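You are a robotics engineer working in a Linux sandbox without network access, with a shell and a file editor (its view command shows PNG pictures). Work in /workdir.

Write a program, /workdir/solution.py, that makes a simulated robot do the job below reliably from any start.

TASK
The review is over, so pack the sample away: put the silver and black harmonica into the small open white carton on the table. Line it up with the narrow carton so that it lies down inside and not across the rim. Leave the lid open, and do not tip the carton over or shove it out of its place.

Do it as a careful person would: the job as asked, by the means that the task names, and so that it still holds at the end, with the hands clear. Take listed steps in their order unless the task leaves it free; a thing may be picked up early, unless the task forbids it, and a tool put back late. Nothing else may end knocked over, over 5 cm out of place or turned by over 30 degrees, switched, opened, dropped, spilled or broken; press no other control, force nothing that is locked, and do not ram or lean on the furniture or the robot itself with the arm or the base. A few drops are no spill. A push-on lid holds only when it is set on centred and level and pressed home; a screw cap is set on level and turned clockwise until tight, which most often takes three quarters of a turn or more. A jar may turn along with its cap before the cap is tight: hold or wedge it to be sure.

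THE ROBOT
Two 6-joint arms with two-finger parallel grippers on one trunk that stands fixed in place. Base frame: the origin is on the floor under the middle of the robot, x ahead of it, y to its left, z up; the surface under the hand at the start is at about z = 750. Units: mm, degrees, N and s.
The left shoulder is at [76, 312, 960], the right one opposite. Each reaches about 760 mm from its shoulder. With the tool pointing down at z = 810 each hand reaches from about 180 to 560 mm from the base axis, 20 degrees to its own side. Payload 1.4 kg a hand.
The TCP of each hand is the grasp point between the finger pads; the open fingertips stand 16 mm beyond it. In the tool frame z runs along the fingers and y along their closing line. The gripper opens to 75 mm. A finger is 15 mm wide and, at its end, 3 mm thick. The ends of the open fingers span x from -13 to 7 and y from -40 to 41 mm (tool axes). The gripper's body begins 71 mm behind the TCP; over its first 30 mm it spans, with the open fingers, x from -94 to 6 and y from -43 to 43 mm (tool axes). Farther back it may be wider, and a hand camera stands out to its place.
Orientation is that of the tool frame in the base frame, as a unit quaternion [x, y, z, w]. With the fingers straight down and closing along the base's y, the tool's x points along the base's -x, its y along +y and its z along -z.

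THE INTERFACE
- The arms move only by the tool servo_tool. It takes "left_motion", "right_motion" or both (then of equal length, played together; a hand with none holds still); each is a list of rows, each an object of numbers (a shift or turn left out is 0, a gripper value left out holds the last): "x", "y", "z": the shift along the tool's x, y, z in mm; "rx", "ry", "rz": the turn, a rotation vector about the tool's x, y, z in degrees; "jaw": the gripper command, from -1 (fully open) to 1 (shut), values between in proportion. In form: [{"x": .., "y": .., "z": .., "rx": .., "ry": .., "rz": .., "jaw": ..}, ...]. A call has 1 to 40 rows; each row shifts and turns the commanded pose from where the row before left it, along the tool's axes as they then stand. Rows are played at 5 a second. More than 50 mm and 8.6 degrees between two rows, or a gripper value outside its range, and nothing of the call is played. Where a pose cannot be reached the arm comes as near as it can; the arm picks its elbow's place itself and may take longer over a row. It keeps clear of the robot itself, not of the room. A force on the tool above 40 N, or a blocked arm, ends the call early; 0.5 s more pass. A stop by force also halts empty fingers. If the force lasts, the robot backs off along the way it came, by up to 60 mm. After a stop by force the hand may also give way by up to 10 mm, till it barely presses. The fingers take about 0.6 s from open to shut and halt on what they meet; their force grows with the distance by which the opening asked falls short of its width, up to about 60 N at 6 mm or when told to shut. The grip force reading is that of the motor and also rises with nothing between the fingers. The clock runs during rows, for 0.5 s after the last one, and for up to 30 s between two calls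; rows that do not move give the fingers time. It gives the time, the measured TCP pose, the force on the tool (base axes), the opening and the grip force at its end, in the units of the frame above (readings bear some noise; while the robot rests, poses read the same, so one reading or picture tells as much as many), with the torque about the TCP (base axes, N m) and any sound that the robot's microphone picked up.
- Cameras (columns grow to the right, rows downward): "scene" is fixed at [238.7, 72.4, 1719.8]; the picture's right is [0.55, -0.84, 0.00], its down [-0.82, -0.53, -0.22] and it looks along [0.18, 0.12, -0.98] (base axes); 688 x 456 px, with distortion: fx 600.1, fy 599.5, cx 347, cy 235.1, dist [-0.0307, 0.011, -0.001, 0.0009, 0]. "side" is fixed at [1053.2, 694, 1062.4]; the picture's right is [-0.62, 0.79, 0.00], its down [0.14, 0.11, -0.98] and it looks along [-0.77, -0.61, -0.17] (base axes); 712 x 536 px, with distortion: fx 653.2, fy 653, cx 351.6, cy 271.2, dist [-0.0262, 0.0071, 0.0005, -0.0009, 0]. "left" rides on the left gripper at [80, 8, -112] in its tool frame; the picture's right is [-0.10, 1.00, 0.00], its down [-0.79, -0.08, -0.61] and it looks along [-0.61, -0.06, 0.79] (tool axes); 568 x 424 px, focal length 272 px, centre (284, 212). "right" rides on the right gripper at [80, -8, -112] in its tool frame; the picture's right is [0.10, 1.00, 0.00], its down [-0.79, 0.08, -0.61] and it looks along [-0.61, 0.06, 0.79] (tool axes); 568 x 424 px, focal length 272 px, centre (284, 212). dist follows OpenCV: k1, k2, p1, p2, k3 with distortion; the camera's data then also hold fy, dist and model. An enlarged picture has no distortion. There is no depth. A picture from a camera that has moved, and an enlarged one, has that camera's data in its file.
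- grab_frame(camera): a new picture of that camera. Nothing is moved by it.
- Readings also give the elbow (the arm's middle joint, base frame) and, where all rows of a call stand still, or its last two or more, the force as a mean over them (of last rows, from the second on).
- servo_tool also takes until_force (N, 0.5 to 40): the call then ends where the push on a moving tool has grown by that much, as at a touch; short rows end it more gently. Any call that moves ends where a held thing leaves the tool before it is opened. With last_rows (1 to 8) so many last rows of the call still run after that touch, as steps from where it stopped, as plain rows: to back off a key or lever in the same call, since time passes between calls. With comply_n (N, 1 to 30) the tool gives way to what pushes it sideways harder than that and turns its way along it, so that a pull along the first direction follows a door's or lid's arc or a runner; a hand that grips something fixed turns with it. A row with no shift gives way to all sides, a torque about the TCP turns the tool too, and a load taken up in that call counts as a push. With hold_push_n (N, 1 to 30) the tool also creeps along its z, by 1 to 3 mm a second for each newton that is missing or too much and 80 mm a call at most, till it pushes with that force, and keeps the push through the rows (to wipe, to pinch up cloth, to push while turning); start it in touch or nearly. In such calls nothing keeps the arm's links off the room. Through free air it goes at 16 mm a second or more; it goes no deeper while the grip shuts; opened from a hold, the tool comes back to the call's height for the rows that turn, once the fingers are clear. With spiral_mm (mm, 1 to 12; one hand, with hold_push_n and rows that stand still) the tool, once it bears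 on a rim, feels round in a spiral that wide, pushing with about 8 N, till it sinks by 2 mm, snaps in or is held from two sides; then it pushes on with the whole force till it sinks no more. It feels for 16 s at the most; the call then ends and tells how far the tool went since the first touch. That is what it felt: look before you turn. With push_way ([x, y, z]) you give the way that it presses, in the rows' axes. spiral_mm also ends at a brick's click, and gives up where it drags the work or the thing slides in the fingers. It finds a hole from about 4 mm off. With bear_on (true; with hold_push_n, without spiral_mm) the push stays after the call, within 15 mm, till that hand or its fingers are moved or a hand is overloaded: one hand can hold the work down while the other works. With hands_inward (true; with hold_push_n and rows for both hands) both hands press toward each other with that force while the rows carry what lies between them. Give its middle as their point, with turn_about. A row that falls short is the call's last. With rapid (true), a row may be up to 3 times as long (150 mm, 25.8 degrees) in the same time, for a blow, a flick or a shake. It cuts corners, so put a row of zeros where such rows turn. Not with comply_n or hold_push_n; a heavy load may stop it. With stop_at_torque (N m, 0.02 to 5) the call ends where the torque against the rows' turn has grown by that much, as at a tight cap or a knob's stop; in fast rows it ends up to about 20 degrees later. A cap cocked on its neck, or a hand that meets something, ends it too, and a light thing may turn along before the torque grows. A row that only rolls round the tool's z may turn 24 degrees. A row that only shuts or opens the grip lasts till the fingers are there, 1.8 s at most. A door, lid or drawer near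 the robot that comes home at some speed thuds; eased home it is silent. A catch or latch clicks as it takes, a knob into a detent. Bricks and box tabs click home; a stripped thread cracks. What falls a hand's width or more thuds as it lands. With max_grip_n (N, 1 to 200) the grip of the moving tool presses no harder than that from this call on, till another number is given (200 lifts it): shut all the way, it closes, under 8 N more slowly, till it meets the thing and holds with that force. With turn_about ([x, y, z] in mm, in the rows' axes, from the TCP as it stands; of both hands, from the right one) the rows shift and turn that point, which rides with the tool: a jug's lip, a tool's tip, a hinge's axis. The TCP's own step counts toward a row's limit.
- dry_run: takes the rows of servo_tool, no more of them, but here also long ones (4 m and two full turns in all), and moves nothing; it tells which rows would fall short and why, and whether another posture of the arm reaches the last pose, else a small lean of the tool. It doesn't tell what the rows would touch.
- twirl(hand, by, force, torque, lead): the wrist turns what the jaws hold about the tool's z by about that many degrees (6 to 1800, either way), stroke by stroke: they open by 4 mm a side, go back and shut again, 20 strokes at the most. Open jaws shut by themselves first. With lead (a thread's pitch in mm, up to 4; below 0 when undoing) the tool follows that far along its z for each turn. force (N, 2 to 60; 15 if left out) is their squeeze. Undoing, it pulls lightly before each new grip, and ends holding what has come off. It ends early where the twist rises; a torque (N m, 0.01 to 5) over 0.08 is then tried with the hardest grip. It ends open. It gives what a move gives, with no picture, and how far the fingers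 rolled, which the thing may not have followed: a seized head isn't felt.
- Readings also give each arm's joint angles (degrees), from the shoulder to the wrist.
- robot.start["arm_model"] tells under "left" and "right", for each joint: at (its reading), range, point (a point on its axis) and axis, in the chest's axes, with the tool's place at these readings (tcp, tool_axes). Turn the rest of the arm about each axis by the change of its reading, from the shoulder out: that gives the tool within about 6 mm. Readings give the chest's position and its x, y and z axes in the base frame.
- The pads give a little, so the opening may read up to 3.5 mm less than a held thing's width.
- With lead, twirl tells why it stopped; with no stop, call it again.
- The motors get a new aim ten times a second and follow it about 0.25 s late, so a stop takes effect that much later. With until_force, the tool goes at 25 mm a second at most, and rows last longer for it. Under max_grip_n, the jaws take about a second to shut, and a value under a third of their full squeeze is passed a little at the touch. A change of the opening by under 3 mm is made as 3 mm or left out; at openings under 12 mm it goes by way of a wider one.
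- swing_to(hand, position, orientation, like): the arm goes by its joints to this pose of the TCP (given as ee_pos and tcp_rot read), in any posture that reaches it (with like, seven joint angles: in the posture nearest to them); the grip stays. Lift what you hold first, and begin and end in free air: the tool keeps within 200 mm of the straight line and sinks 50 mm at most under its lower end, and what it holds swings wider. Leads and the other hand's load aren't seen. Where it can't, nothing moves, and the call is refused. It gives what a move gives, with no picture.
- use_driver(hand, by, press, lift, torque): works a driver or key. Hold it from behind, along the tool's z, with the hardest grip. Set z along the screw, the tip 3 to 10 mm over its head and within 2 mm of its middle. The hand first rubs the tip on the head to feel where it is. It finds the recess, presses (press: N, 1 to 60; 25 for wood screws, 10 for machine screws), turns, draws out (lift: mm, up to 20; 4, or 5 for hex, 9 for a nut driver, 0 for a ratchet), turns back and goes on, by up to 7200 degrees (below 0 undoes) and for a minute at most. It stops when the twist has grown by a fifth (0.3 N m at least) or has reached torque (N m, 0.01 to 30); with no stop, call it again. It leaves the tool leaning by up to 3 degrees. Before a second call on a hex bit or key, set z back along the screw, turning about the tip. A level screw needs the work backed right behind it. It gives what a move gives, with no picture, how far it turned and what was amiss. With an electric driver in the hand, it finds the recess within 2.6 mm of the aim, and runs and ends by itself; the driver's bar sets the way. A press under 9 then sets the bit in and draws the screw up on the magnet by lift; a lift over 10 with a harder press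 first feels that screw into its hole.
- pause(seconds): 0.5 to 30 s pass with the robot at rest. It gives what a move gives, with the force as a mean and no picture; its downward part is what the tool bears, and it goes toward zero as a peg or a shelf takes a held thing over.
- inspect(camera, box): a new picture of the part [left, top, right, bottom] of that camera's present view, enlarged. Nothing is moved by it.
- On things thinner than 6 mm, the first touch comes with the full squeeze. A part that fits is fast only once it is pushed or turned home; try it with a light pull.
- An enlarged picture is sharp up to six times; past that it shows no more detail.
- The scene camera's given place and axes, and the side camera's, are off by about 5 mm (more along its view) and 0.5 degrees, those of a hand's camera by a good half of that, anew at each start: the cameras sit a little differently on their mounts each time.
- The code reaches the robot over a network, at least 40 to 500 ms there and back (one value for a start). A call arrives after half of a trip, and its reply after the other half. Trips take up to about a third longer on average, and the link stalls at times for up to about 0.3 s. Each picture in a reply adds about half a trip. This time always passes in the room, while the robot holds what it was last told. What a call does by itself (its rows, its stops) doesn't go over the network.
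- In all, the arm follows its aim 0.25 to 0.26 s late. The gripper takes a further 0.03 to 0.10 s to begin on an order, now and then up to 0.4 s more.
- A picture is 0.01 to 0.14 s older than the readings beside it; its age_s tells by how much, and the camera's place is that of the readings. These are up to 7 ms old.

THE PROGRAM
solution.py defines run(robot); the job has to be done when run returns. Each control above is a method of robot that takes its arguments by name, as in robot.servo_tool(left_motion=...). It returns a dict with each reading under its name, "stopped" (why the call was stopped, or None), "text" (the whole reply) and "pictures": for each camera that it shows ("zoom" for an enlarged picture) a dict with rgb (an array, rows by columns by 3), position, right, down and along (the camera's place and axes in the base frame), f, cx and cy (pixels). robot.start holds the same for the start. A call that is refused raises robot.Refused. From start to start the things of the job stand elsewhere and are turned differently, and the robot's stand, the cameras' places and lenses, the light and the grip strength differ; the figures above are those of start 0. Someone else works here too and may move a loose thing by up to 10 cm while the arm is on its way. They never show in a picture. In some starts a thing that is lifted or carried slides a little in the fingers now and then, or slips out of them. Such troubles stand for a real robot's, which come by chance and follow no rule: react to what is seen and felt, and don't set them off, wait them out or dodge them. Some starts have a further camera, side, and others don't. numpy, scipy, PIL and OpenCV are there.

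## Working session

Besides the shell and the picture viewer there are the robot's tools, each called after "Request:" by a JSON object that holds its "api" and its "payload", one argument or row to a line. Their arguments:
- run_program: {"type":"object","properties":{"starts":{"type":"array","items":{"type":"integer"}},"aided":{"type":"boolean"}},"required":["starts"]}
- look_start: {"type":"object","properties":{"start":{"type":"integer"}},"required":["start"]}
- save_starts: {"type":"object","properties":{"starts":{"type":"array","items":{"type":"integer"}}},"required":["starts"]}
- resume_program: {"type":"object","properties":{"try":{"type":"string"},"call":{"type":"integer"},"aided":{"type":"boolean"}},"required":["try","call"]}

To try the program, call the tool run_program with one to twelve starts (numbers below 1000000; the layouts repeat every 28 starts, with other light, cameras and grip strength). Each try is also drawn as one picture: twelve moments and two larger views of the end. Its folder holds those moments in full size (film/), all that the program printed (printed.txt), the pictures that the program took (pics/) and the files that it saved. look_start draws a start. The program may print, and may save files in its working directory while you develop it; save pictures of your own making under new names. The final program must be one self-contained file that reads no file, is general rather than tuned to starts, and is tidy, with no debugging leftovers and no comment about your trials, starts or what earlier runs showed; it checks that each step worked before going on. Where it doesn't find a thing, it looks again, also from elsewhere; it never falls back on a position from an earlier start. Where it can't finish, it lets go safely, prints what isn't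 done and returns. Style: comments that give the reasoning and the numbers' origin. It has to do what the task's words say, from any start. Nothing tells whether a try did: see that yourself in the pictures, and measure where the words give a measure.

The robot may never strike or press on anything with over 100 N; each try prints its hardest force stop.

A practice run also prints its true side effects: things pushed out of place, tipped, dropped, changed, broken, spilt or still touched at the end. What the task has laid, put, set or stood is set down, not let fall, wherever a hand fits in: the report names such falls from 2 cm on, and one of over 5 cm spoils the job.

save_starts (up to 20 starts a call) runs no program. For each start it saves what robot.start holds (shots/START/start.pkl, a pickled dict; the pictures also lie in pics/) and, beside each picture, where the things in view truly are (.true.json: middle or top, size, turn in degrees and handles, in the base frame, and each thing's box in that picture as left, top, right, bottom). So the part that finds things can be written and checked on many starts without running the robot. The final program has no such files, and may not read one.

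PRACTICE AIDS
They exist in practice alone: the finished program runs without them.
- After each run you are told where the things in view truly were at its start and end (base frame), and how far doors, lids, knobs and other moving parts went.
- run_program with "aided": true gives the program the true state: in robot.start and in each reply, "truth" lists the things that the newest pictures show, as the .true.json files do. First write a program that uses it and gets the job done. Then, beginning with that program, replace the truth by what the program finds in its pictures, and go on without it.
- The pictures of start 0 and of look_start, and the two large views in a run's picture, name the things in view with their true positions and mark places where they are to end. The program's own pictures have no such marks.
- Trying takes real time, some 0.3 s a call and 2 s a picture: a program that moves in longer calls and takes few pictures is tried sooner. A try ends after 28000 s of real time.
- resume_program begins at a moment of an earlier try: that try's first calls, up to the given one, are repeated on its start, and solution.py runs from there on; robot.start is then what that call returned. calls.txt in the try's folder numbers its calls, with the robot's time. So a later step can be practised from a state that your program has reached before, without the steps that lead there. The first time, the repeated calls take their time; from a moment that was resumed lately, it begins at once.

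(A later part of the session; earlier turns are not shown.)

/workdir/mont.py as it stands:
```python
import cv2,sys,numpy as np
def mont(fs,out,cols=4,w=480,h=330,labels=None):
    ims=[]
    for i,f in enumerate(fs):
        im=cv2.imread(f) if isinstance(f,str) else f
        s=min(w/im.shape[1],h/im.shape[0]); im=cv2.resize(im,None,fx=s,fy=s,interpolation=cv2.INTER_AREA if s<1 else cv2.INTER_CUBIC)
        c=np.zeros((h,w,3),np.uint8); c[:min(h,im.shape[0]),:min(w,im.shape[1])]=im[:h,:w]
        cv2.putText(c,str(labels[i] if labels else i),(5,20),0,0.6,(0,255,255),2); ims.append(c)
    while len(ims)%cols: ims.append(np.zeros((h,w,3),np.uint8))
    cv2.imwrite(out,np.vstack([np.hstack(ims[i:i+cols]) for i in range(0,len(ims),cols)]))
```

```bash
cd /workdir; cat > explore.py <<'E'
import numpy as np, pickle, cv2
from scipy.spatial.transform import Rotation as Ro
def rot(ax,deg): return Ro.from_rotvec(np.array(ax,float)*np.radians(deg)).as_matrix()
def tool(yaw,pitch,roll): return rot([0,0,1],yaw)@rot([1,0,0],roll)@rot([0,1,0],-pitch)@np.diag([-1.,1,-1])
LOG=[]
class Arm:
    def __init__(s,robot,h):
        s.robot,s.h=robot,h; s.r=robot.start; s.p,s.R=s.pose()
    def pose(s): return np.array(s.r[s.h+'_ee_pos']),Ro.from_quat(s.r[s.h+'_tcp_rot']).as_matrix()
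    def go(s,p,R,step=30,jaw=None,tag='',**kw):
        p=np.array(p,float)
        rv=Ro.from_matrix(s.R.T@R).as_rotvec(); n=int(max(1,np.ceil(np.linalg.norm(p-s.p)/step),np.ceil(np.degrees(np.linalg.norm(rv))/6)))
        rows=[];Rc=s.R
        for i in range(n):
            d=Rc.T@(p-s.p)/n; w=np.degrees(rv)/n
            rows.append(dict(x=d[0],y=d[1],z=d[2],rx=w[0],ry=w[1],rz=w[2])); Rc=Rc@Ro.from_rotvec(rv/n).as_matrix()
            if jaw is not None: rows[-1]['jaw']=jaw
        s.r=s.robot.servo_tool(**{s.h+'_motion':[{k:float(v) for k,v in r.items()} for r in rows]},**kw); s.p,s.R=p,R
        s.rep(tag)
    def rep(s,tag):
        a,b=s.pose(); r=s.r; h=s.h
        H=[(t['centre'],t['yaw'],t['tilt'],t['foot_top_z']) for t in r.get('truth',[]) if t['name']=='harmonica']
        print(tag,r['clock'],'err',(a-s.p).round(1),Ro.from_matrix(b@s.R.T).as_rotvec(degrees=True).round(1),'F',r[h+'_contact_force'],'gap',r[h+'_finger_gap'],r[h+'_grasp_force'],r[h+'_joint angles'],r['stopped'],H)
    def snap(s,tag,cams=None):
        for c in cams or [s.h]:
            r=s.robot.grab_frame(camera=c); LOG.append((tag,c,r['pictures'][c],s.pose(),s.r[s.h+'_finger_gap'],r.get('truth')))
            print('   ',tag,[(t['name'],t['centre'],t['yaw'],t['tilt'],t['foot_top_z']) for t in r.get('truth',[]) if t['name'] in('harmonica','carton')])
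    def side(s,tag,P,h=60):
        c=s.robot.start['pictures']['side']; d=np.array(P)-c['position']; z=d@c['along']; u=[c['cx']+c['f']*(d@c['right'])/z, c['cy']+c['f']*(d@c['down'])/z]
        r=s.robot.inspect(camera='side',box=[int(max(0,u[0]-h*1.3)),int(max(0,u[1]-h)),int(u[0]+h*1.3),int(min(535,u[1]+h))]); LOG.append((tag,'zoom',r['pictures']['zoom'],s.pose(),s.r[s.h+'_finger_gap'],r.get('truth')))
def run(robot):
    T={t['name']:t for t in robot.start['truth']}
    L,Rr=Arm(robot,'left'),Arm(robot,'right')
    Rr.go([260,-320,1000],tool(0,0,0),tag='parkR'); L.go([260,320,1000],tool(0,0,0),tag='parkL'); L.snap('parked',['scene'])
    H=np.array(T['harmonica']['centre']); C=np.array(T['carton']['centre']); far=H[0]>620
    pitch,roll=(40,20) if far else (32,12)
    R=tool(-90,pitch,roll); g=H+[0,0,9]; up=-R[:,2]
    L.go(g+up*110,R,jaw=-0.4,tag='hover110'); L.snap('h110')
    L.go(L.p,R,tag='still'); L.go(L.p,R,tag='still')
    L.go(g+up*60,R,tag='hover60'); L.snap('h60')
    for i in range(4): L.go(L.p+[2,0,0],R,tag='x+2')
    for i in range(4): L.go(L.p+[-2,0,0],R,tag='x-2')
    for i in range(3): L.go(L.p+[0,0,2],R,tag='z+2')
    for i in range(3): L.go(L.p+[0,0,-2],R,tag='z-2')
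    L.go(g+up*30,R,tag='hover30'); L.snap('h30')
    e=L.pose()[0]-L.p
    L.go(g-e,R,step=10,tag='down'); L.snap('down'); L.side('down',g)
    L.go(L.p,R,jaw=1,tag='shut',max_grip_n=30); L.snap('shut'); L.side('shut',g)
    L.go(L.p+[0,0,45],R,step=15,tag='lift'); L.snap('lift'); L.side('lift',g+[0,0,40])
    R2=tool(-26,pitch,0); c=C+[0,0,55]+15*np.array([-0.9,0.44,0])
    L.go(c+[-30,70,0],R2,step=20,tag='near'); L.snap('near')
    L.go(c,R2,step=20,tag='over'); L.snap('over'); L.side('over',C+[0,0,30])
    L.go(c+[0,0,40],R2,step=20,tag='over2'); L.snap('over2',['left','scene'])
    pickle.dump(LOG,open('log.pkl','wb'))
E
cp explore.py solution.py
```

```text
(no output)
```

Request:
{"api": "run_program", "payload": {
  "starts": [0,1],
  "aided": true
}}

```text
start 0: the program ran to its end; ended at 42 s after 42 calls; force stops 0; side effects: harmonica is still touched; picture: runs/004_start0/film.png
truly, at the start (base frame, mm): harmonica middle [600.0, 130.0, 761.0], turned -90.0 degrees; carton middle [550.0, -53.0, 765.0], turned -26.0 degrees; video light middle [171.0, 779.0, 879.0], turned -90.0 degrees; small carton lid middle [530.0, -93.0, 797.0], turned to 140.0 degrees (shut 0.0, open 150.0); scale power button middle [494.0, -304.0, 768.0], slid to -0.0 (shut 0.0, open 2.0); tare button middle [494.0, -396.0, 768.0], slid to -0.0 (shut 0.0, open 2.0); digital scale middle [550.0, -350.0, 760.0], turned -90.0 degrees; pocket clip middle [673.0, -98.0, 752.0], turned -94.0 degrees; zip bag middle [680.0, -103.0, 754.0], its own corners [[665.0, -69.0, 752.0], [657.0, -131.0, 754.0], [697.0, -135.0, 755.0], [703.0, -73.0, 755.0]], 100% lying open
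truly, at the end (base frame, mm): harmonica middle [536.0, -41.0, 833.0], turned -22.0 degrees; carton middle [550.0, -53.0, 765.0], turned -26.0 degrees; small carton lid middle [530.0, -93.0, 797.0], turned to 140.0 degrees (shut 0.0, open 150.0); pocket clip middle [673.0, -98.0, 752.0], turned -94.0 degrees; zip bag middle [680.0, -103.0, 754.0], its own corners [[665.0, -69.0, 752.0], [657.0, -131.0, 754.0], [697.0, -135.0, 755.0], [703.0, -73.0, 755.0]], 100% lying open; table cloth middle [721.0, 100.0, 750.0], its own corners [[449.0, 394.0, 751.0], [439.0, -214.0, 751.0], [992.0, -207.0, 751.0], [995.0, 407.0, 751.0]], 100% lying open; scale power button middle [494.0, -304.0, 768.0], slid to -0.0 (shut 0.0, open 2.0); digital scale middle [550.0, -350.0, 760.0], turned -90.0 degrees; tare button middle [494.0, -396.0, 768.0], slid to -0.0 (shut 0.0, open 2.0); steel parts dish middle [705.0, -350.0, 765.0], turned -90.0 degrees; ruler middle [845.0, 140.0, 752.0], turned -109.0 degrees; calliper slider middle [483.0, -494.0, 757.0], slid to 12.0 (shut 0.0, open 145.0); digital calliper middle [474.0, -551.0, 754.0], turned -90.0 degrees
truly, parts that move: small carton lid turns from 0 (shut) to 150 (open) degrees: 140 at the start, 140 to 140 on the way, 140 at the end; scale power button slides from 0 (shut) to 2 (open) mm: -0 at the start, -0 to -0 on the way, -0 at the end; tare button slides from 0 (shut) to 2 (open) mm: -0 at the start, -0 to -0 on the way, -0 at the end; calliper slider slides from 0 (shut) to 145 (open) mm: 12 at the start, 12 to 12 on the way, 12 at the end
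  1.  -0.1] F [-1.8, 0.5, -1.1] gap 53.0 0.1 [9.9, 55.2, 0.0, 63.2, 44.8, 60.2, -78.9] None [([600.0, 130.0, 761.0], -90.0, 0, [751.0, 772.0])]
hover30 26.8 err [-1.3  0.9  8.4] [-0.4 -0.2 -0.2] F [-7.5, 1.7, 1.1] gap 53.0 0.0 [11.5, 57.3, 0.0, 62.2, 41.6, 60.6, -77.2] None [([600.0, 130.0, 761.0], -90.0, 0, [751.0, 772.0])]
    h30 [('harmonica', [600.0, 130.0, 761.0], -90.0, 0, [751.0, 772.0]), ('carton', [550.0, -53.0, 765.0], -26.0, 0, [751.0, 779.0])]
down 28.9 err [ 2.8  0.5 11.6] [-0.6 -0.8 -0. ] F [-6.6, 1.4, 2.0] gap 53.0 0.1 [13.1, 63.1, 0.0, 58.5, 38.1, 61.1, -75.4] None [([600.0, 130.0, 761.0], -90.0, 0, [751.0, 772.0])]
    down [('harmonica', [600.0, 130.0, 761.0], -90.0, 0, [751.0, 772.0]), ('carton', [550.0, -53.0, 765.0], -26.0, 0, [751.0, 779.0])]
shut 31.6 err [ 3.5 -0.2 10.7] [-0.6 -0.8 -0.2] F [-5.6, 1.7, 1.5] gap 27.6 26.0 [13.1, 63.5, 0.0, 58.0, 38.2, 61.1, -75.4] None [([602.0, 131.0, 763.0], -85.0, 7, [750.0, 775.0])]
    shut [('harmonica', [602.0, 131.0, 763.0], -85.0, 7, [750.0, 775.0]), ('carton', [550.0, -53.0, 765.0], -26.0, 0, [751.0, 779.0])]
lift 33.8 err [ -6.4   2.  -15.7] [-0.   2.1 -0.2] F [-2.4, 0.7, -3.0] gap 27.6 26.4 [13.1, 62.2, 0.0, 55.3, 45.2, 61.1, -75.4] None [([591.0, 133.0, 780.0], -85.0, 5, [768.0, 792.0])]
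    lift [('harmonica', [591.0, 133.0, 780.0], -85.0, 5, [768.0, 793.0]), ('carton', [550.0, -53.0, 765.0], -26.0, 0, [751.0, 779.0])]
near 37.4 err [ -5.5   3.3 -11.2] [ 0.8  1.7 -0.5] F [-0.9, 0.3, -2.8] gap 27.6 26.2 [32.3, 45.4, 0.0, 83.4, 21.3, 92.8, 5.1] None [([504.0, 27.0, 797.0], -22.0, 7, [780.0, 813.0])]
    near [('harmonica', [504.0, 27.0, 797.0], -22.0, 7, [780.0, 813.0]), ('carton', [550.0, -53.0, 765.0], -26.0, 0, [751.0, 779.0])]
over 39.5 err [-0.2  1.4  2. ] [-0.   0.4 -0.5] F [-11.4, 8.8, -1.0] gap 27.6 26.0 [36.7, 61.1, 0.0, 51.3, 36.4, 95.1, 8.8] None [([540.0, -43.0, 810.0], -22.0, 7, [795.0, 825.0])]
    over [('harmonica', [541.0, -43.0, 810.0], -22.0, 7, [795.0, 825.0]), ('carton', [550.0, -53.0, 765.0], -26.0, 0, [751.0, 779.0])]
over2 41.3 err [ -3.6   3.2 -13.8] [ 0.9  1.8 -0.5] F [3.6, -2.0, -1.9] gap 27.6 25.9 [36.8, 61.2, 0.0, 44.9, 44.3, 95.1, 8.9] None [([536.0, -41.0, 833.0], -22.0, 8, [816.0, 849.0])]
    over2 [('harmonica', [536.0, -41.0, 833.0], -22.0, 8, [816.0, 849.0]), ('carton', [550.0, -53.0, 765.0], -26.0, 0, [751.0, 779.0])]
    over2 [('harmonica', [536.0, -41.0, 833.0], -22.0, 8, [816.0, 849.0]), ('carton', [550.0, -53.0, 765.0], -26.0, 0, [751.0, 779.0])]

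start 1: the program ran to its end; ended at 40 s after 42 calls; force stops 0; side effects: harmonica is still touched; picture: runs/004_start1/film.png
truly, at the start (base frame, mm): harmonica middle [650.0, 130.0, 761.0], turned -90.0 degrees; carton middle [600.0, -53.0, 765.0], turned -26.0 degrees; video light middle [221.0, 779.0, 879.0], turned -90.0 degrees; small carton lid middle [580.0, -93.0, 797.0], turned to 140.0 degrees (shut 0.0, open 150.0); scale power button middle [544.0, -304.0, 768.0], slid to -0.0 (shut 0.0, open 2.0); tare button middle [544.0, -396.0, 768.0], slid to -0.0 (shut 0.0, open 2.0); digital scale middle [600.0, -350.0, 760.0], turned -90.0 degrees
truly, at the end (base frame, mm): harmonica middle [579.0, -45.0, 830.0], turned -26.0 degrees; carton middle [600.0, -53.0, 765.0], turned -26.0 degrees; small carton lid middle [580.0, -93.0, 797.0], turned to 140.0 degrees (shut 0.0, open 150.0); pocket clip middle [722.0, -98.0, 752.0], turned -94.0 degrees; zip bag middle [730.0, -103.0, 753.0], its own corners [[715.0, -69.0, 752.0], [707.0, -131.0, 754.0], [747.0, -135.0, 755.0], [753.0, -73.0, 755.0]], 100% lying open; table cloth middle [770.0, 100.0, 750.0], its own corners [[499.0, 394.0, 751.0], [489.0, -214.0, 751.0], [1042.0, -206.0, 751.0], [1045.0, 407.0, 751.0]], 100% lying open; scale power button middle [544.0, -304.0, 768.0], slid to -0.0 (shut 0.0, open 2.0); digital scale middle [600.0, -350.0, 760.0], turned -90.0 degrees; tare button middle [544.0, -396.0, 768.0], slid to -0.0 (shut 0.0, open 2.0); steel parts dish middle [755.0, -350.0, 765.0], turned -90.0 degrees; ruler middle [895.0, 140.0, 752.0], turned -109.0 degrees; digital calliper middle [524.0, -551.0, 754.0], turned -90.0 degrees
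truly, parts that move: small carton lid turns from 0 (shut) to 150 (open) degrees: 140 at the start, 140 to 140 on the way, 140 at the end; scale power button slides from 0 (shut) to 2 (open) mm: -0 at the start, -0 to -0 on the way, -0 at the end; tare button slides from 0 (shut) to 2 (open) mm: -0 at the start, -0 to -0 on the way, -0 at the end; calliper slider slides from 0 (shut) to 145 (open) mm: 12 at the start, 12 to 12 on the way, 12 at the end
 0.7 -0.2] F [10.4, 0.1, -0.7] gap 52.9 0.1 [6.2, 61.3, 0.0, 57.1, 37.6, 51.9, -82.7] None [([650.0, 130.0, 761.0], -90.0, 0, [751.0, 772.0])]
hover30 25.5 err [-0.1  2.   7. ] [-0.5 -0.2 -0.4] F [0.4, -0.4, 0.6] gap 52.9 0.0 [8.0, 64.2, 0.0, 54.4, 35.5, 52.7, -80.7] None [([650.0, 130.0, 761.0], -90.0, 0, [751.0, 772.0])]
    h30 [('harmonica', [650.0, 130.0, 761.0], -90.0, 0, [751.0, 772.0]), ('carton', [600.0, -53.0, 765.0], -26.0, 0, [751.0, 779.0])]
down 27.3 err [ 2.7  1.9 11.2] [-0.4 -0.6 -0.2] F [-8.6, 1.6, 2.2] gap 52.9 0.0 [10.1, 70.1, 0.0, 48.6, 33.4, 53.6, -78.3] None [([650.0, 130.0, 761.0], -90.0, 0, [751.0, 772.0])]
    down [('harmonica', [650.0, 130.0, 761.0], -90.0, 0, [751.0, 772.0]), ('carton', [600.0, -53.0, 765.0], -26.0, 0, [751.0, 779.0])]
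shut 29.5 err [5.6 0.2 9.7] [-0.5 -1.2  0.2] F [-2.6, 0.5, 1.4] gap 30.1 28.1 [10.2, 70.5, 0.0, 48.4, 32.3, 53.8, -77.8] None [([660.0, 128.0, 763.0], -90.0, 10, [750.0, 776.0])]
    shut [('harmonica', [660.0, 128.0, 763.0], -90.0, 10, [750.0, 776.0]), ('carton', [600.0, -53.0, 765.0], -26.0, 0, [751.0, 779.0])]
lift 31.9 err [ -7.5   2.9 -17.5] [0.2 2.1 0.1] F [-0.8, 0.5, -2.0] gap 29.3 30.4 [10.3, 68.0, 0.0, 48.0, 38.5, 54.1, -77.8] None [([646.0, 131.0, 779.0], -90.0, 9, [765.0, 792.0])]
    lift [('harmonica', [646.0, 131.0, 779.0], -90.0, 9, [765.0, 792.0]), ('carton', [600.0, -53.0, 765.0], -26.0, 0, [751.0, 779.0])]
near 35.5 err [ -5.3   4.9 -16.4] [ 1.1  1.9 -0.2] F [5.1, -2.2, -4.1] gap 29.3 30.7 [29.4, 49.8, 0.0, 79.9, 12.4, 92.1, 2.4] None [([548.0, 27.0, 793.0], -26.0, 10, [779.0, 807.0])]
    near [('harmonica', [548.0, 27.0, 793.0], -26.0, 10, [779.0, 807.0]), ('carton', [600.0, -53.0, 765.0], -26.0, 0, [751.0, 779.0])]
over 37.3 err [-1.5  4.2 -1. ] [ 0.2  0.3 -0.2] F [-9.3, 6.7, -0.7] gap 29.3 29.9 [34.0, 64.9, 0.0, 47.8, 28.0, 95.1, 6.0] None [([582.0, -45.0, 808.0], -26.0, 10, [793.0, 824.0])]
    over [('harmonica', [582.0, -45.0, 808.0], -26.0, 10, [793.0, 824.0]), ('carton', [600.0, -53.0, 765.0], -26.0, 0, [751.0, 779.0])]
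over2 39.0 err [ -4.4   4.6 -18.1] [ 1.2  1.6 -0.2] F [-6.4, 4.8, -3.5] gap 29.3 30.3 [34.2, 65.3, 0.0, 41.2, 35.8, 95.2, 6.1] None [([579.0, -45.0, 830.0], -26.0, 10, [816.0, 844.0])]
    over2 [('harmonica', [579.0, -45.0, 830.0], -26.0, 10, [816.0, 844.0]), ('carton', [600.0, -53.0, 765.0], -26.0, 0, [751.0, 779.0])]
    over2 [('harmonica', [579.0, -45.0, 830.0], -26.0, 10, [816.0, 844.0]), ('carton', [600.0, -53.0, 765.0], -26.0, 0, [751.0, 779.0])]
```

```bash
cd /workdir; grep -v "^    " runs/004_start0/printed.txt | head -22 | sed 's/None.*//' ; python3 -c "
from mont import *
import pickle
L=pickle.load(open('runs/004_start0/log.pkl','rb'))[1:]
mont([l[2]['rgb'][:,:,::-1].copy() for l in L],'pics/m0.png',cols=4,w=500,h=374,labels=[l[0] for l in L])
"
```

```text
parkR 2.1 err [ 3.2 -0.5  0.3] [-0.1 -0.2 -0.2] F [2.4, 0.6, 0.6] gap 74.9 0.1 [-4.7, -5.3, 0.0, 105.0, 80.1, 90.1, -4.5] 
parkL 4.0 err [-2.5  0.2 -2.8] [-0.2  1.  -0.2] F [0.9, 1.1, -2.1] gap 74.9 0.0 [-4.8, -5.4, 0.0, 106.0, 80.5, 89.9, -5.0] 
hover110 8.6 err [0.8 2.2 4.8] [ 0.2 -0.4  0.5] F [0.7, -0.7, -0.2] gap 53.0 0.0 [7.0, 48.7, 0.0, 63.5, 51.0, 60.1, -81.6] 
still 9.9 err [0.9 1.6 4.7] [ 0.2 -0.4  0.5] F [-3.0, -0.6, 1.0] gap 53.0 0.1 [7.1, 48.7, 0.0, 63.5, 51.0, 60.1, -81.6] 
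still 10.8 err [0.9 1.6 4.7] [ 0.2 -0.4  0.5] F [-4.5, -0.1, 0.4] gap 53.0 0.0 [7.1, 48.7, 0.0, 63.5, 51.0, 60.1, -81.6] 
hover60 12.0 err [-0.7 -0.4  7.1] [-0.3 -0.4 -0.1] F [-2.4, 1.1, 2.0] gap 53.0 0.1 [9.9, 53.7, 0.0, 63.6, 44.6, 60.2, -78.9] 
x+2 13.3 err [-1.2 -0.3  4.1] [-0.4 -0.4 -0.2] F [-13.5, 2.1, 0.4] gap 53.0 0.0 [9.9, 54.4, 0.0, 62.9, 44.6, 60.2, -78.9] 
x+2 14.2 err [ 0.7 -1.1  5.8] [-0.4 -0.5 -0.2] F [-10.3, 1.4, -0.3] gap 53.0 0.1 [9.9, 55.1, 0.0, 61.2, 45.3, 60.2, -78.9] 
x+2 15.2 err [ 0.6 -1.   5. ] [-0.4 -0.5 -0.2] F [-12.1, 1.2, -1.0] gap 53.0 0.0 [9.9, 55.7, 0.0, 60.4, 45.6, 60.2, -78.9] 
x+2 16.1 err [ 0.5 -1.2  5.3] [-0.4 -0.5 -0.2] F [-7.6, 1.1, -0.2] gap 53.0 0.0 [9.9, 56.2, 0.0, 59.3, 46.2, 60.2, -78.9] 
x-2 17.2 err [ 2.  -1.2  4.9] [-0.4 -0.5 -0.2] F [2.5, -0.7, 1.1] gap 53.0 0.0 [9.9, 56.2, 0.0, 59.5, 46.1, 60.2, -78.9] 
x-2 18.1 err [ 1.4 -0.8  0.7] [-0.3  0.  -0.2] F [7.2, -0.4, 0.2] gap 53.0 0.0 [9.9, 56.1, 0.0, 60.4, 45.7, 60.2, -78.9] 
x-2 19.1 err [-2.1 -0.7 -6. ] [-0.1  0.8 -0.1] F [4.5, 0.8, -0.4] gap 53.0 0.0 [10.0, 56.1, 0.0, 61.6, 45.4, 60.2, -78.9] 
x-2 20.1 err [-2.7 -0.3 -6.7] [-0.1  1.  -0.1] F [12.3, -1.1, -2.1] gap 53.0 0.0 [10.0, 55.6, 0.0, 62.8, 44.8, 60.2, -78.8] 
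z+2 21.0 err [-2.3 -0.3 -6.6] [-0.2  0.8 -0.2] F [8.5, -0.5, -1.2] gap 53.0 0.0 [10.0, 55.4, 0.0, 62.8, 44.9, 60.2, -78.8] 
z+2 22.0 err [-2.9  0.3 -9.1] [-0.1  1.  -0.1] F [1.8, 1.0, -1.7] gap 53.0 0.1 [9.9, 55.4, 0.0, 62.8, 45.1, 60.2, -78.9] 
z+2 23.0 err [-3.1 -0.3 -9.1] [-0.1  1.  -0.1] F [-0.8, -0.1, -2.5] gap 53.0 0.1 [10.0, 55.2, 0.0, 62.8, 45.2, 60.2, -78.8] 
z-2 23.9 err [-3.   0.1 -7.2] [-0.1  1.  -0.1] F [1.8, -0.7, -1.6] gap 53.0 0.1 [9.9, 55.2, 0.0, 62.8, 45.2, 60.2, -78.9] 
z-2 24.9 err [-2.8  0.1 -5.3] [-0.1  0.8 -0.1] F [2.8, -0.5, 0.3] gap 53.0 0.0 [9.9, 55.2, 0.0, 62.8, 45.1, 60.2, -78.9] 
z-2 25.8 err [-3.2  0.6 -5. ] [-0.1  1.  -0.1] F [-1.8, 0.5, -1.1] gap 53.0 0.1 [9.9, 55.2, 0.0, 63.2, 44.8, 60.2, -78.9] 
hover30 26.8 err [-1.3  0.9  8.4] [-0.4 -0.2 -0.2] F [-7.5, 1.7, 1.1] gap 53.0 0.0 [11.5, 57.3, 0.0, 62.2, 41.6, 60.6, -77.2] 
down 28.9 err [ 2.8  0.5 11.6] [-0.6 -0.8 -0. ] F [-6.6, 1.4, 2.0] gap 53.0 0.1 [13.1, 63.1, 0.0, 58.5, 38.1, 61.1, -75.4] 
```

View /workdir/pics/m0.png

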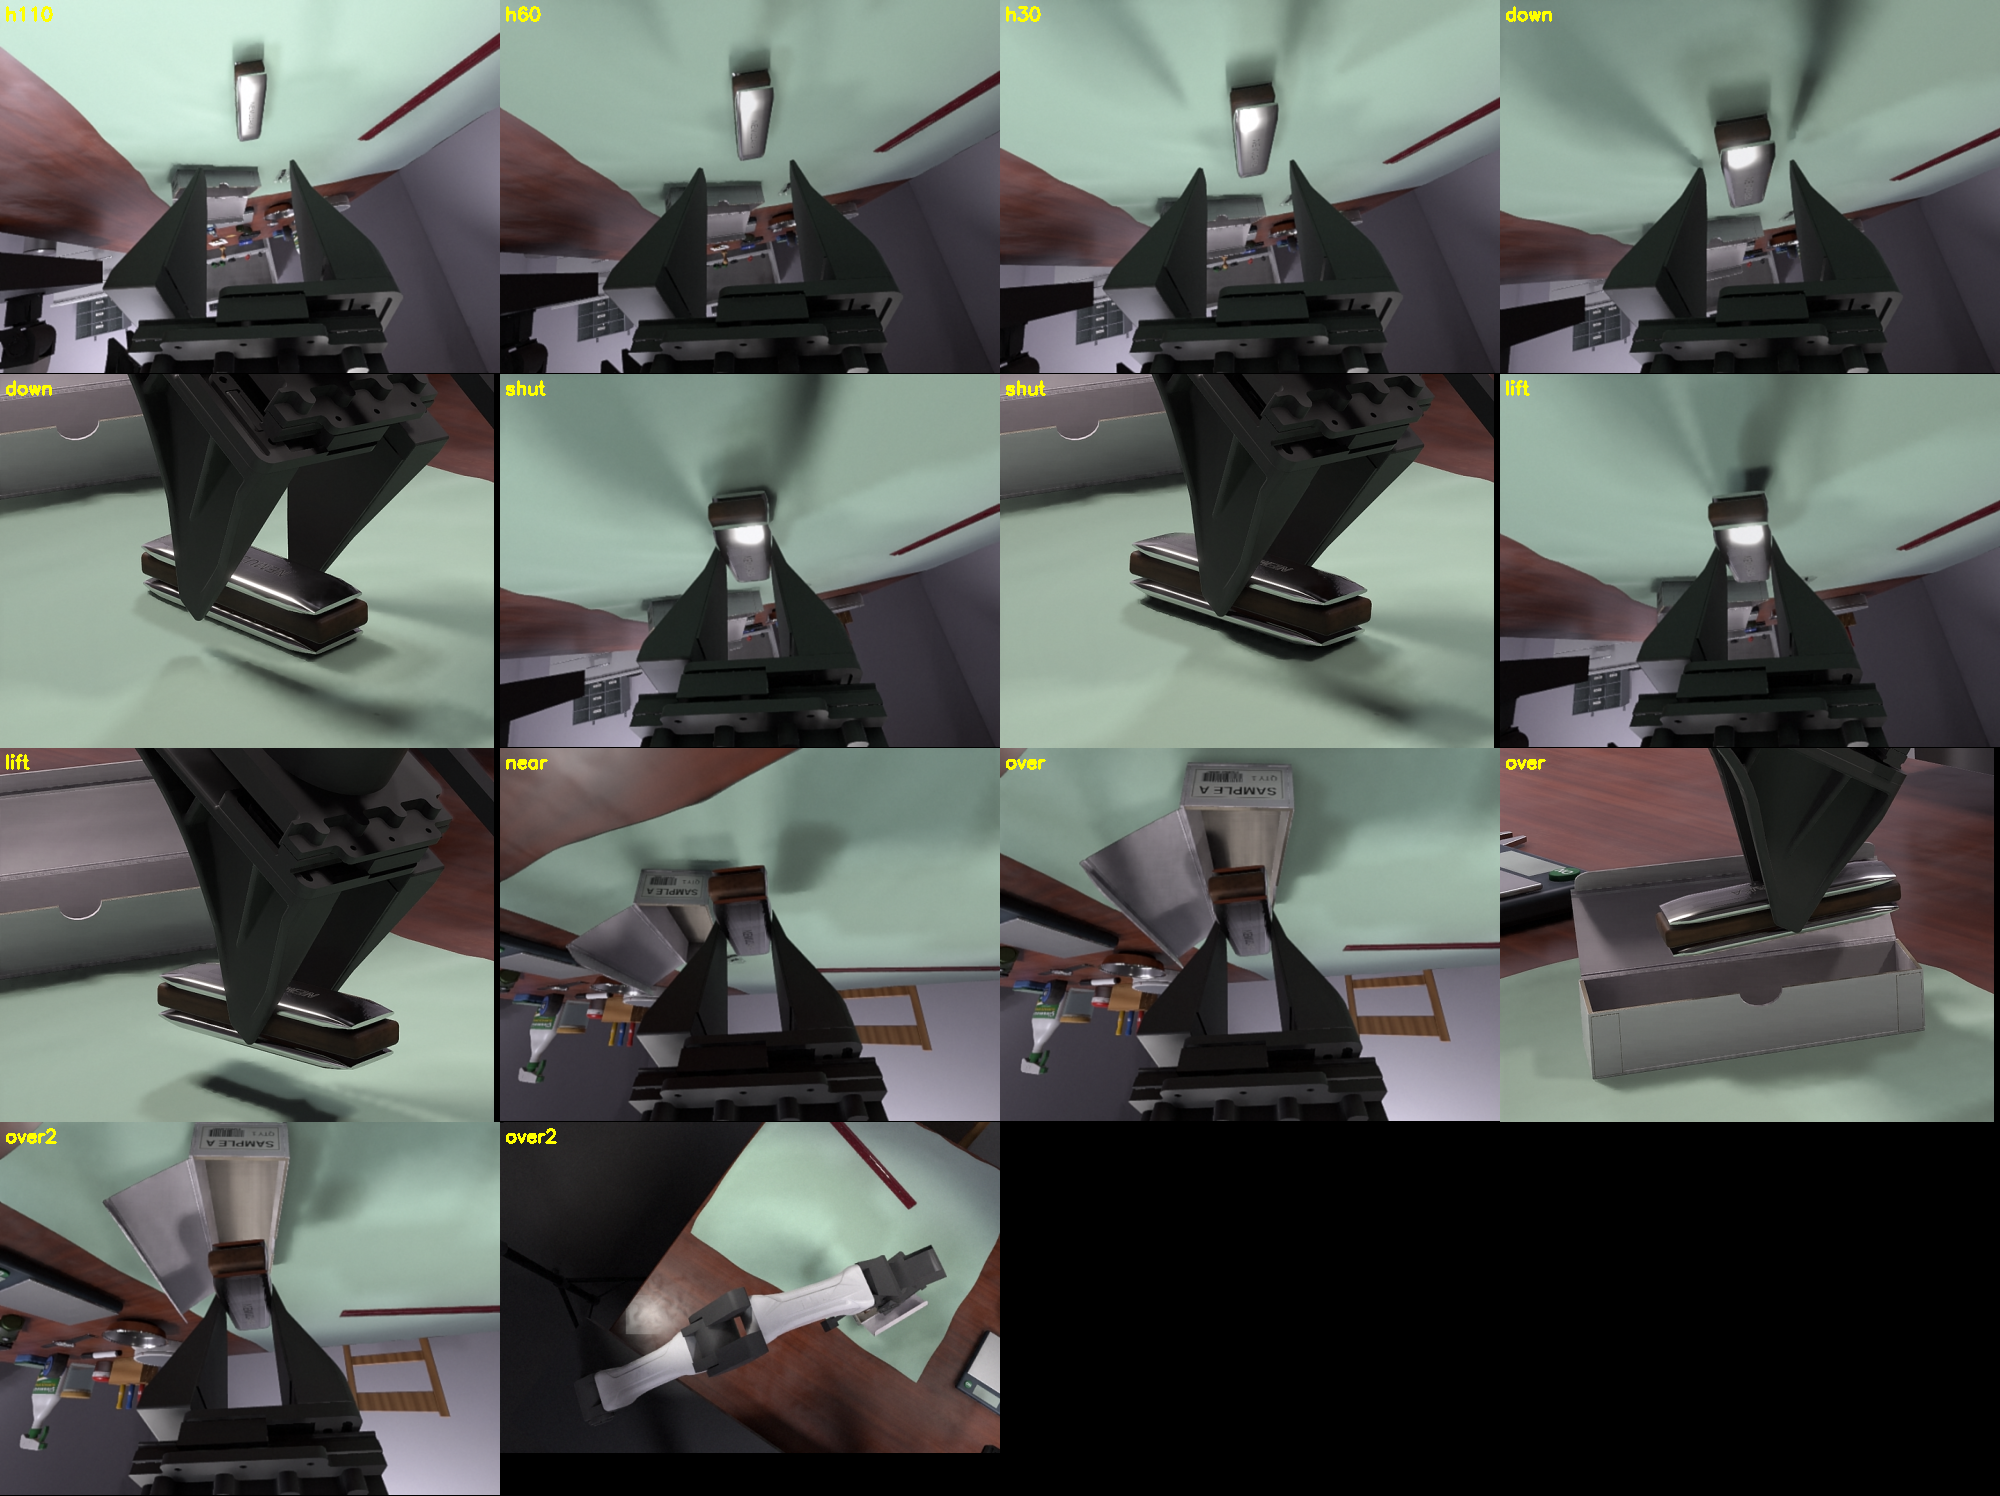

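```bash
cd /workdir; cat > explore2.py <<'E'
import numpy as np, pickle, cv2
from scipy.spatial.transform import Rotation as Ro
def rot(ax,deg): return Ro.from_rotvec(np.array(ax,float)*np.radians(deg)).as_matrix()
X,Y,Z=np.eye(3)
def tool(yaw,pitch,roll): return rot([0,0,1],yaw)@rot([1,0,0],roll)@rot([0,1,0],-pitch)@np.diag([-1.,1,-1])
def ik(side,p,R):
    W=p-R@[44,0,166.3]-[60,300*side,960]
    q1=np.arctan2(W[1],W[0]); Rl=rot([0,0,1],-np.degrees(q1))@R
    z=Rl[:,2]; a=np.arctan2(z[0],z[2])%(2*np.pi); b=-np.arcsin(z[1])
    r=np.hypot(W[0],W[1])-20-74*np.sin(a); h=W[2]-74*np.cos(a)
    D=np.hypot(r,h)
    M=(rot([0,1,0],np.degrees(a))@rot([1,0,0],np.degrees(b))).T@Rl
    q6=np.degrees(np.arctan2(M[1,0],M[0,0]))
    c=np.clip((D*D-264**2-252.3**2)/(2*264*252.3),-1,1); e=np.arccos(c)
    q2=np.arctan2(r,h)-np.arctan2(252.3*np.sin(e),264+252.3*np.cos(e))
    q3=np.degrees(e)+13.76
    return np.array([np.degrees(q1),np.degrees(q2),q3,np.degrees(a-q2)-q3,np.degrees(b),q6])
def fk(side,q):
    R=rot(Z,q[0]); p=np.array([60,300*side,960])+R@[20,0,0]
    R=R@rot(Y,q[1]); p=p+R@[0,0,264]; R=R@rot(Y,q[2]); p=p+R@[-60,0,245.06]; R=R@rot(Y,q[3]); p=p+R@[0,0,74]
    R=R@rot(X,q[4])@rot(Z,q[5]); return p+R@[44,0,166.3],R
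LOG=[];Q=[]
class Arm:
    def __init__(s,robot,h):
        s.robot,s.h=robot,h; s.r=robot.start; s.p,s.R=s.pose(); s.side=1 if h=='left' else -1
    def pose(s): return np.array(s.r[s.h+'_ee_pos']),Ro.from_quat(s.r[s.h+'_tcp_rot']).as_matrix()
    def go(s,p,R,step=30,jaw=None,tag='',**kw):
        p=np.array(p,float)
        rv=Ro.from_matrix(s.R.T@R).as_rotvec(); n=int(max(1,np.ceil(np.linalg.norm(p-s.p)/step),np.ceil(np.degrees(np.linalg.norm(rv))/6)))
        rows=[];Rc=s.R
        for i in range(n):
            d=Rc.T@(p-s.p)/n; w=np.degrees(rv)/n
            rows.append(dict(x=d[0],y=d[1],z=d[2],rx=w[0],ry=w[1],rz=w[2])); Rc=Rc@Ro.from_rotvec(rv/n).as_matrix()
            if jaw is not None: rows[-1]['jaw']=jaw
        s.r=s.robot.servo_tool(**{s.h+'_motion':[{k:float(v) for k,v in r.items()} for r in rows]},**kw); s.p,s.R=p,R
        Q.append((s.h,tag,ik(s.side,p,R),ik(s.side,*s.pose()),s.r[s.h+'_joint angles'],s.r[s.h+'_contact_force'],s.r['stopped'],s.r['text']))
    def snap(s,tag,cams=None):
        for c in cams or [s.h]:
            r=s.robot.grab_frame(camera=c); LOG.append((tag,c,r['pictures'][c],s.pose(),s.r[s.h+'_finger_gap'],r.get('truth')))
def run(robot):
    T={t['name']:t for t in robot.start['truth']}
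    L,Rr=Arm(robot,'left'),Arm(robot,'right')
    Rr.go([260,-320,1000],tool(0,0,0),tag='park'); L.go([260,320,1000],tool(0,0,0),tag='park'); L.snap('parked',['scene'])
    H=np.array(T['harmonica']['centre']); C=np.array(T['carton']['centre'])
    rng=np.random.default_rng(1)
    for A,P,R in ((L,H+[-15,40,90],tool(-90,35,20)),(Rr,C+[-40,0,110],tool(-26,35,5))):
        A.go(P,R,tag='to'); q0=ik(A.side,P,R)
        A.snap('to')
        for k in range(10):
            A.go(*fk(A.side,q0+(-1)**k*np.array([2.5,-2.5,4,2,2,2])*rng.choice([1,1,1,-1],6)),step=rng.choice([5,10,30]),tag='big')
            if k in(3,6): A.snap('big')
        for sg in (1,-1):
            q=ik(A.side,A.p,A.R)
            for k in range(14):
                q=q+sg*np.array([.2,-.2,.3,.2,.2,.2]); A.go(*fk(A.side,q),tag='ramp')
        A.go([260,320*A.side,1000],tool(0,0,0),tag='park')
    pickle.dump((LOG,Q),open('log.pkl','wb'))
E
cp explore2.py solution.py
```

```text
(no output)
```

Request:
{"api": "run_program", "payload": {
  "starts": [2,3],
  "aided": true
}}

```text
start 2: the program ran to its end; ended at 99 s after 89 calls; force stops 0; side effects: none; picture: runs/005_start2/film.png
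truly, at the start (base frame, mm): harmonica middle [600.0, 130.0, 761.0], turned -90.0 degrees; carton middle [550.0, -53.0, 765.0], turned -26.0 degrees; small carton lid middle [530.0, -93.0, 797.0], turned to 140.0 degrees (shut 0.0, open 150.0); scale power button middle [494.0, -304.0, 768.0], slid to -0.0 (shut 0.0, open 2.0); tare button middle [494.0, -396.0, 768.0], slid to -0.0 (shut 0.0, open 2.0); digital scale middle [550.0, -350.0, 760.0], turned -90.0 degrees; pocket clip middle [673.0, -98.0, 752.0], turned -94.0 degrees; zip bag middle [680.0, -103.0, 754.0], its own corners [[665.0, -69.0, 752.0], [657.0, -131.0, 754.0], [697.0, -135.0, 755.0], [703.0, -73.0, 755.0]], 100% lying open; clip screw middle [689.0, -84.0, 752.0], turned -62.0 degrees; clip screw middle [690.0, -92.0, 752.0], turned 13.0 degrees; table cloth middle [721.0, 100.0, 750.0], its own corners [[449.0, 394.0, 751.0], [439.0, -214.0, 751.0], [992.0, -207.0, 751.0], [995.0, 407.0, 751.0]], 100% lying open
truly, at the end (base frame, mm): harmonica middle [600.0, 130.0, 761.0], turned -90.0 degrees; carton middle [550.0, -53.0, 765.0], turned -26.0 degrees; scale power button middle [494.0, -304.0, 768.0], slid to -0.0 (shut 0.0, open 2.0); tare button middle [494.0, -396.0, 768.0], slid to -0.0 (shut 0.0, open 2.0); calliper slider middle [483.0, -494.0, 757.0], slid to 12.0 (shut 0.0, open 145.0); digital scale middle [550.0, -350.0, 760.0], turned -90.0 degrees; video light middle [171.0, 779.0, 879.0], turned -90.0 degrees; digital calliper middle [474.0, -551.0, 754.0], turned -90.0 degrees; small carton lid middle [530.0, -93.0, 797.0], turned to 140.0 degrees (shut 0.0, open 150.0)
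truly, parts that move: small carton lid turns from 0 (shut) to 150 (open) degrees: 140 at the start, 140 to 140 on the way, 140 at the end; scale power button slides from 0 (shut) to 2 (open) mm: -0 at the start, -0 to -0 on the way, -0 at the end; tare button slides from 0 (shut) to 2 (open) mm: -0 at the start, -0 to -0 on the way, -0 at the end; calliper slider slides from 0 (shut) to 145 (open) mm: 12 at the start, 12 to 12 on the way, 12 at the end

start 3: the program ran to its end; ended at 103 s after 89 calls; force stops 0; side effects: none; picture: runs/005_start3/film.png
truly, at the start (base frame, mm): harmonica middle [600.0, 80.0, 761.0], turned -90.0 degrees; carton middle [550.0, -103.0, 765.0], turned -26.0 degrees; small carton lid middle [530.0, -143.0, 797.0], turned to 140.0 degrees (shut 0.0, open 150.0); scale power button middle [494.0, -354.0, 768.0], slid to -0.0 (shut 0.0, open 2.0)
truly, at the end (base frame, mm): harmonica middle [600.0, 80.0, 761.0], turned -90.0 degrees; carton middle [550.0, -103.0, 765.0], turned -26.0 degrees; scale power button middle [494.0, -354.0, 768.0], slid to -0.0 (shut 0.0, open 2.0); video light middle [171.0, 729.0, 879.0], turned -90.0 degrees; small carton lid middle [530.0, -143.0, 797.0], turned to 140.0 degrees (shut 0.0, open 150.0); digital scale middle [550.0, -400.0, 760.0], turned -90.0 degrees; calliper slider middle [483.0, -544.0, 757.0], slid to 12.0 (shut 0.0, open 145.0); digital calliper middle [474.0, -601.0, 754.0], turned -90.0 degrees
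truly, parts that move: small carton lid turns from 0 (shut) to 150 (open) degrees: 140 at the start, 140 to 140 on the way, 140 at the end; scale power button slides from 0 (shut) to 2 (open) mm: -0 at the start, -0 to -0 on the way, -0 at the end; tare button slides from 0 (shut) to 2 (open) mm: -0 at the start, -0 to -0 on the way, -0 at the end; calliper slider slides from 0 (shut) to 145 (open) mm: 12 at the start, 12 to 12 on the way, 12 at the end
```

```bash
cd /workdir; cat > plotq.py <<'E'
import pickle,glob,numpy as np,cv2,sys
np.set_printoptions(precision=2,suppress=True,linewidth=200)
for f in sorted(glob.glob('runs/005*/log.pkl')):
    LOG,Q=pickle.load(open(f,'rb'))
    for h in('left','right'):
        q=[x for x in Q if x[0]==h]
        c=np.array([x[2] for x in q]);m=np.array([x[3] for x in q]); d=np.diff(m,axis=0); e=(c-m)[1:]; tag=np.array([x[1] for x in q])[1:]
        print(f,h,[x[6] for x in q if x[6]])
        for t in('big','ramp'):
            for sg in(1,-1):
                o=[]
                for j in range(6):
                    k=(tag==t)&(sg*d[:,j]>(0.5 if t=='big' else 0.12)); o.append('%5.2f~%.2f'%(np.median(e[k,j]),e[k,j].std()) if k.any() else '    -     ')
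                print('  ',t,sg,' '.join(o))
    if 'start2' in f:
        q=[x for x in Q if x[0]=='left' and x[1]=='ramp']; m=np.array([x[3] for x in q]); print((m-m[0])[:,:].T)
E
python3 plotq.py
```

```text
runs/005_start2/log.pkl left []
   big 1  0.23~0.07  0.71~0.10 -0.06~0.21  0.22~0.25  0.43~0.18  0.18~0.09
   big -1 -0.12~0.03 -0.67~0.07 -0.69~0.31 -0.10~0.24 -0.27~0.17 -0.03~0.12
   ramp 1  0.18~0.06  0.45~0.38 -0.10~0.17 -0.02~0.30  0.38~0.09  0.03~0.14
   ramp -1 -0.24~0.11 -0.68~0.07 -0.01~0.19  0.01~0.38 -0.23~0.15 -0.43~0.21
runs/005_start2/log.pkl right []
   big 1  0.25~0.07  0.71~0.16  0.51~0.19 -0.22~0.32  0.61~0.14  0.54~0.03
   big -1 -0.11~0.08 -1.16~0.20  0.29~0.53 -0.19~0.25 -0.22~0.19 -0.18~0.28
   ramp 1  0.34~0.11  0.23~0.14  0.36~0.21 -0.05~0.34  0.56~0.09  0.44~0.15
   ramp -1 -0.11~0.07 -0.87~0.59  0.25~0.24 -0.05~0.37  0.02~0.17 -0.01~0.19
[[ 0.    0.1   0.21  0.31  0.65  0.78  0.99  1.14  1.47  1.48  1.7   2.02  2.3   2.35  2.32  2.19  2.17  1.99  1.97  1.59  1.55  1.35  1.19  0.99  0.7   0.39  0.2   0.04]
 [ 0.   -0.01 -0.02 -0.03 -0.1  -0.06 -0.06 -0.2  -0.36 -0.46 -0.78 -1.04 -1.3  -1.56 -1.41 -1.43 -1.41 -1.37 -1.35 -1.34 -1.3  -0.96 -0.91 -0.5  -0.37 -0.18 -0.12 -0.02]
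 [ 0.    0.09  0.56  1.03  1.28  1.26  1.65  2.17  2.52  2.61  2.76  3.29  3.86  4.24  4.    3.6   3.07  2.93  2.16  1.99  1.94  1.26  1.3   0.83  0.56  0.27  0.01 -0.05]
 [ 0.   -0.08 -0.23 -0.01  0.39  0.46  0.55  0.43  1.08  1.38  1.62  1.49  1.8   1.66  1.98  2.01  2.05  2.12  2.04  1.11  1.16  1.36  0.64  0.75  0.69  0.63  0.31 -0.64]
 [ 0.   -0.04  0.19  0.22  0.69  0.75  0.93  1.    1.58  1.52  1.52  1.97  2.32  2.35  2.46  2.38  2.44  2.11  2.14  1.75  1.82  1.68  1.49  1.43  1.01  0.68  0.41  0.14]
 [ 0.    0.11  0.08  0.21  0.61  0.76  0.81  0.94  1.4   1.42  1.67  1.59  2.25  2.2   2.23  2.17  2.15  2.2   2.17  1.45  1.4   1.36  1.31  1.15  0.8   0.44  0.41 -0.21]]
runs/005_start3/log.pkl left []
   big 1  0.24~0.05  0.86~0.34 -0.02~0.41 -0.14~0.39  0.53~0.09  0.35~0.25
   big -1 -0.14~0.03 -1.02~0.12 -0.46~0.26 -0.16~0.30 -0.27~0.11 -0.32~0.17
   ramp 1  0.23~0.09  0.41~0.46 -0.29~0.28  0.04~0.29  0.18~0.41  0.10~0.34
   ramp -1 -0.24~0.06 -0.88~0.13 -0.07~0.26  0.04~0.26 -0.22~0.41 -0.42~0.13
runs/005_start3/log.pkl right []
   big 1  0.19~0.10  1.00~0.25  0.08~0.49  0.36~0.39  0.56~0.24  0.17~0.23
   big -1 -0.17~0.10 -0.83~0.12 -0.95~0.30 -0.20~0.14 -0.31~0.08 -0.33~0.00
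   ramp 1  0.18~0.07  0.55~0.26 -0.11~0.16  0.10~0.27  0.37~0.32  0.08~0.13
   ramp -1 -0.23~0.11 -0.58~0.18 -0.45~0.16  0.06~0.32 -0.24~0.13 -0.05~0.28
```

```bash
cd /workdir; cat > shape.py <<'E'
import json,cv2,numpy as np,pickle
from kin import rot
from mont import mont
def load(n):
    c={k:np.array(v) for k,v in json.load(open(f'runs/003_start0/pics/{n}_zoom.json')).items()}; c['bgr']=cv2.imread(f'runs/003_start0/pics/{n}_zoom.png'); return c
def proj(c,P):
    d=P-c['position']; z=d@c['along']; return np.stack([c['cx']+c['f']*(d@c['right'])/z,c['cy']+c['f']*(d@c['down'])/z],-1)
def rect(c,O,ax,ay,w,h,s):
    a,b=np.meshgrid((np.arange(w*s)/s-w/2),(h/2-np.arange(h*s)/s)); P=O+a[...,None]*ax+b[...,None]*ay; u=proj(c,P).astype(np.float32)
    im=cv2.remap(c['bgr'],u[...,0],u[...,1],cv2.INTER_CUBIC); im=(255*(im/255.)**0.65).astype(np.uint8)
    for x in range(0,w,10): cv2.line(im,(x*s,0),(x*s,im.shape[0]),(0,255,255),1) if x%20==0 else None
    for y in range(0,h,10): cv2.line(im,(0,y*s),(im.shape[1],y*s),(0,255,255),1)
    return im
R=rot([0,0,1],-90); RC=rot([0,0,1],-26)
a=rect(load('001'),np.array([600,130,766.]),R[:,0],R[:,1],140,60,7)
b=rect(load('003'),np.array([614,130,761.]),-R[:,0],R[:,2],140,60,7)
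c=rect(load('002'),np.array([550,-53,779.])-20*RC[:,1],RC[:,0],RC[:,1],190,120,5)
d=rect(load('004'),np.array([550,-53,779.])+25*RC[:,1],-RC[:,0],RC[:,2],190,120,5)
cv2.imwrite('pics/m0.png',np.vstack([np.hstack([a,b])[:,:1900],np.hstack([c,d])]))
E
python3 shape.py
```

```text
(no output)
```

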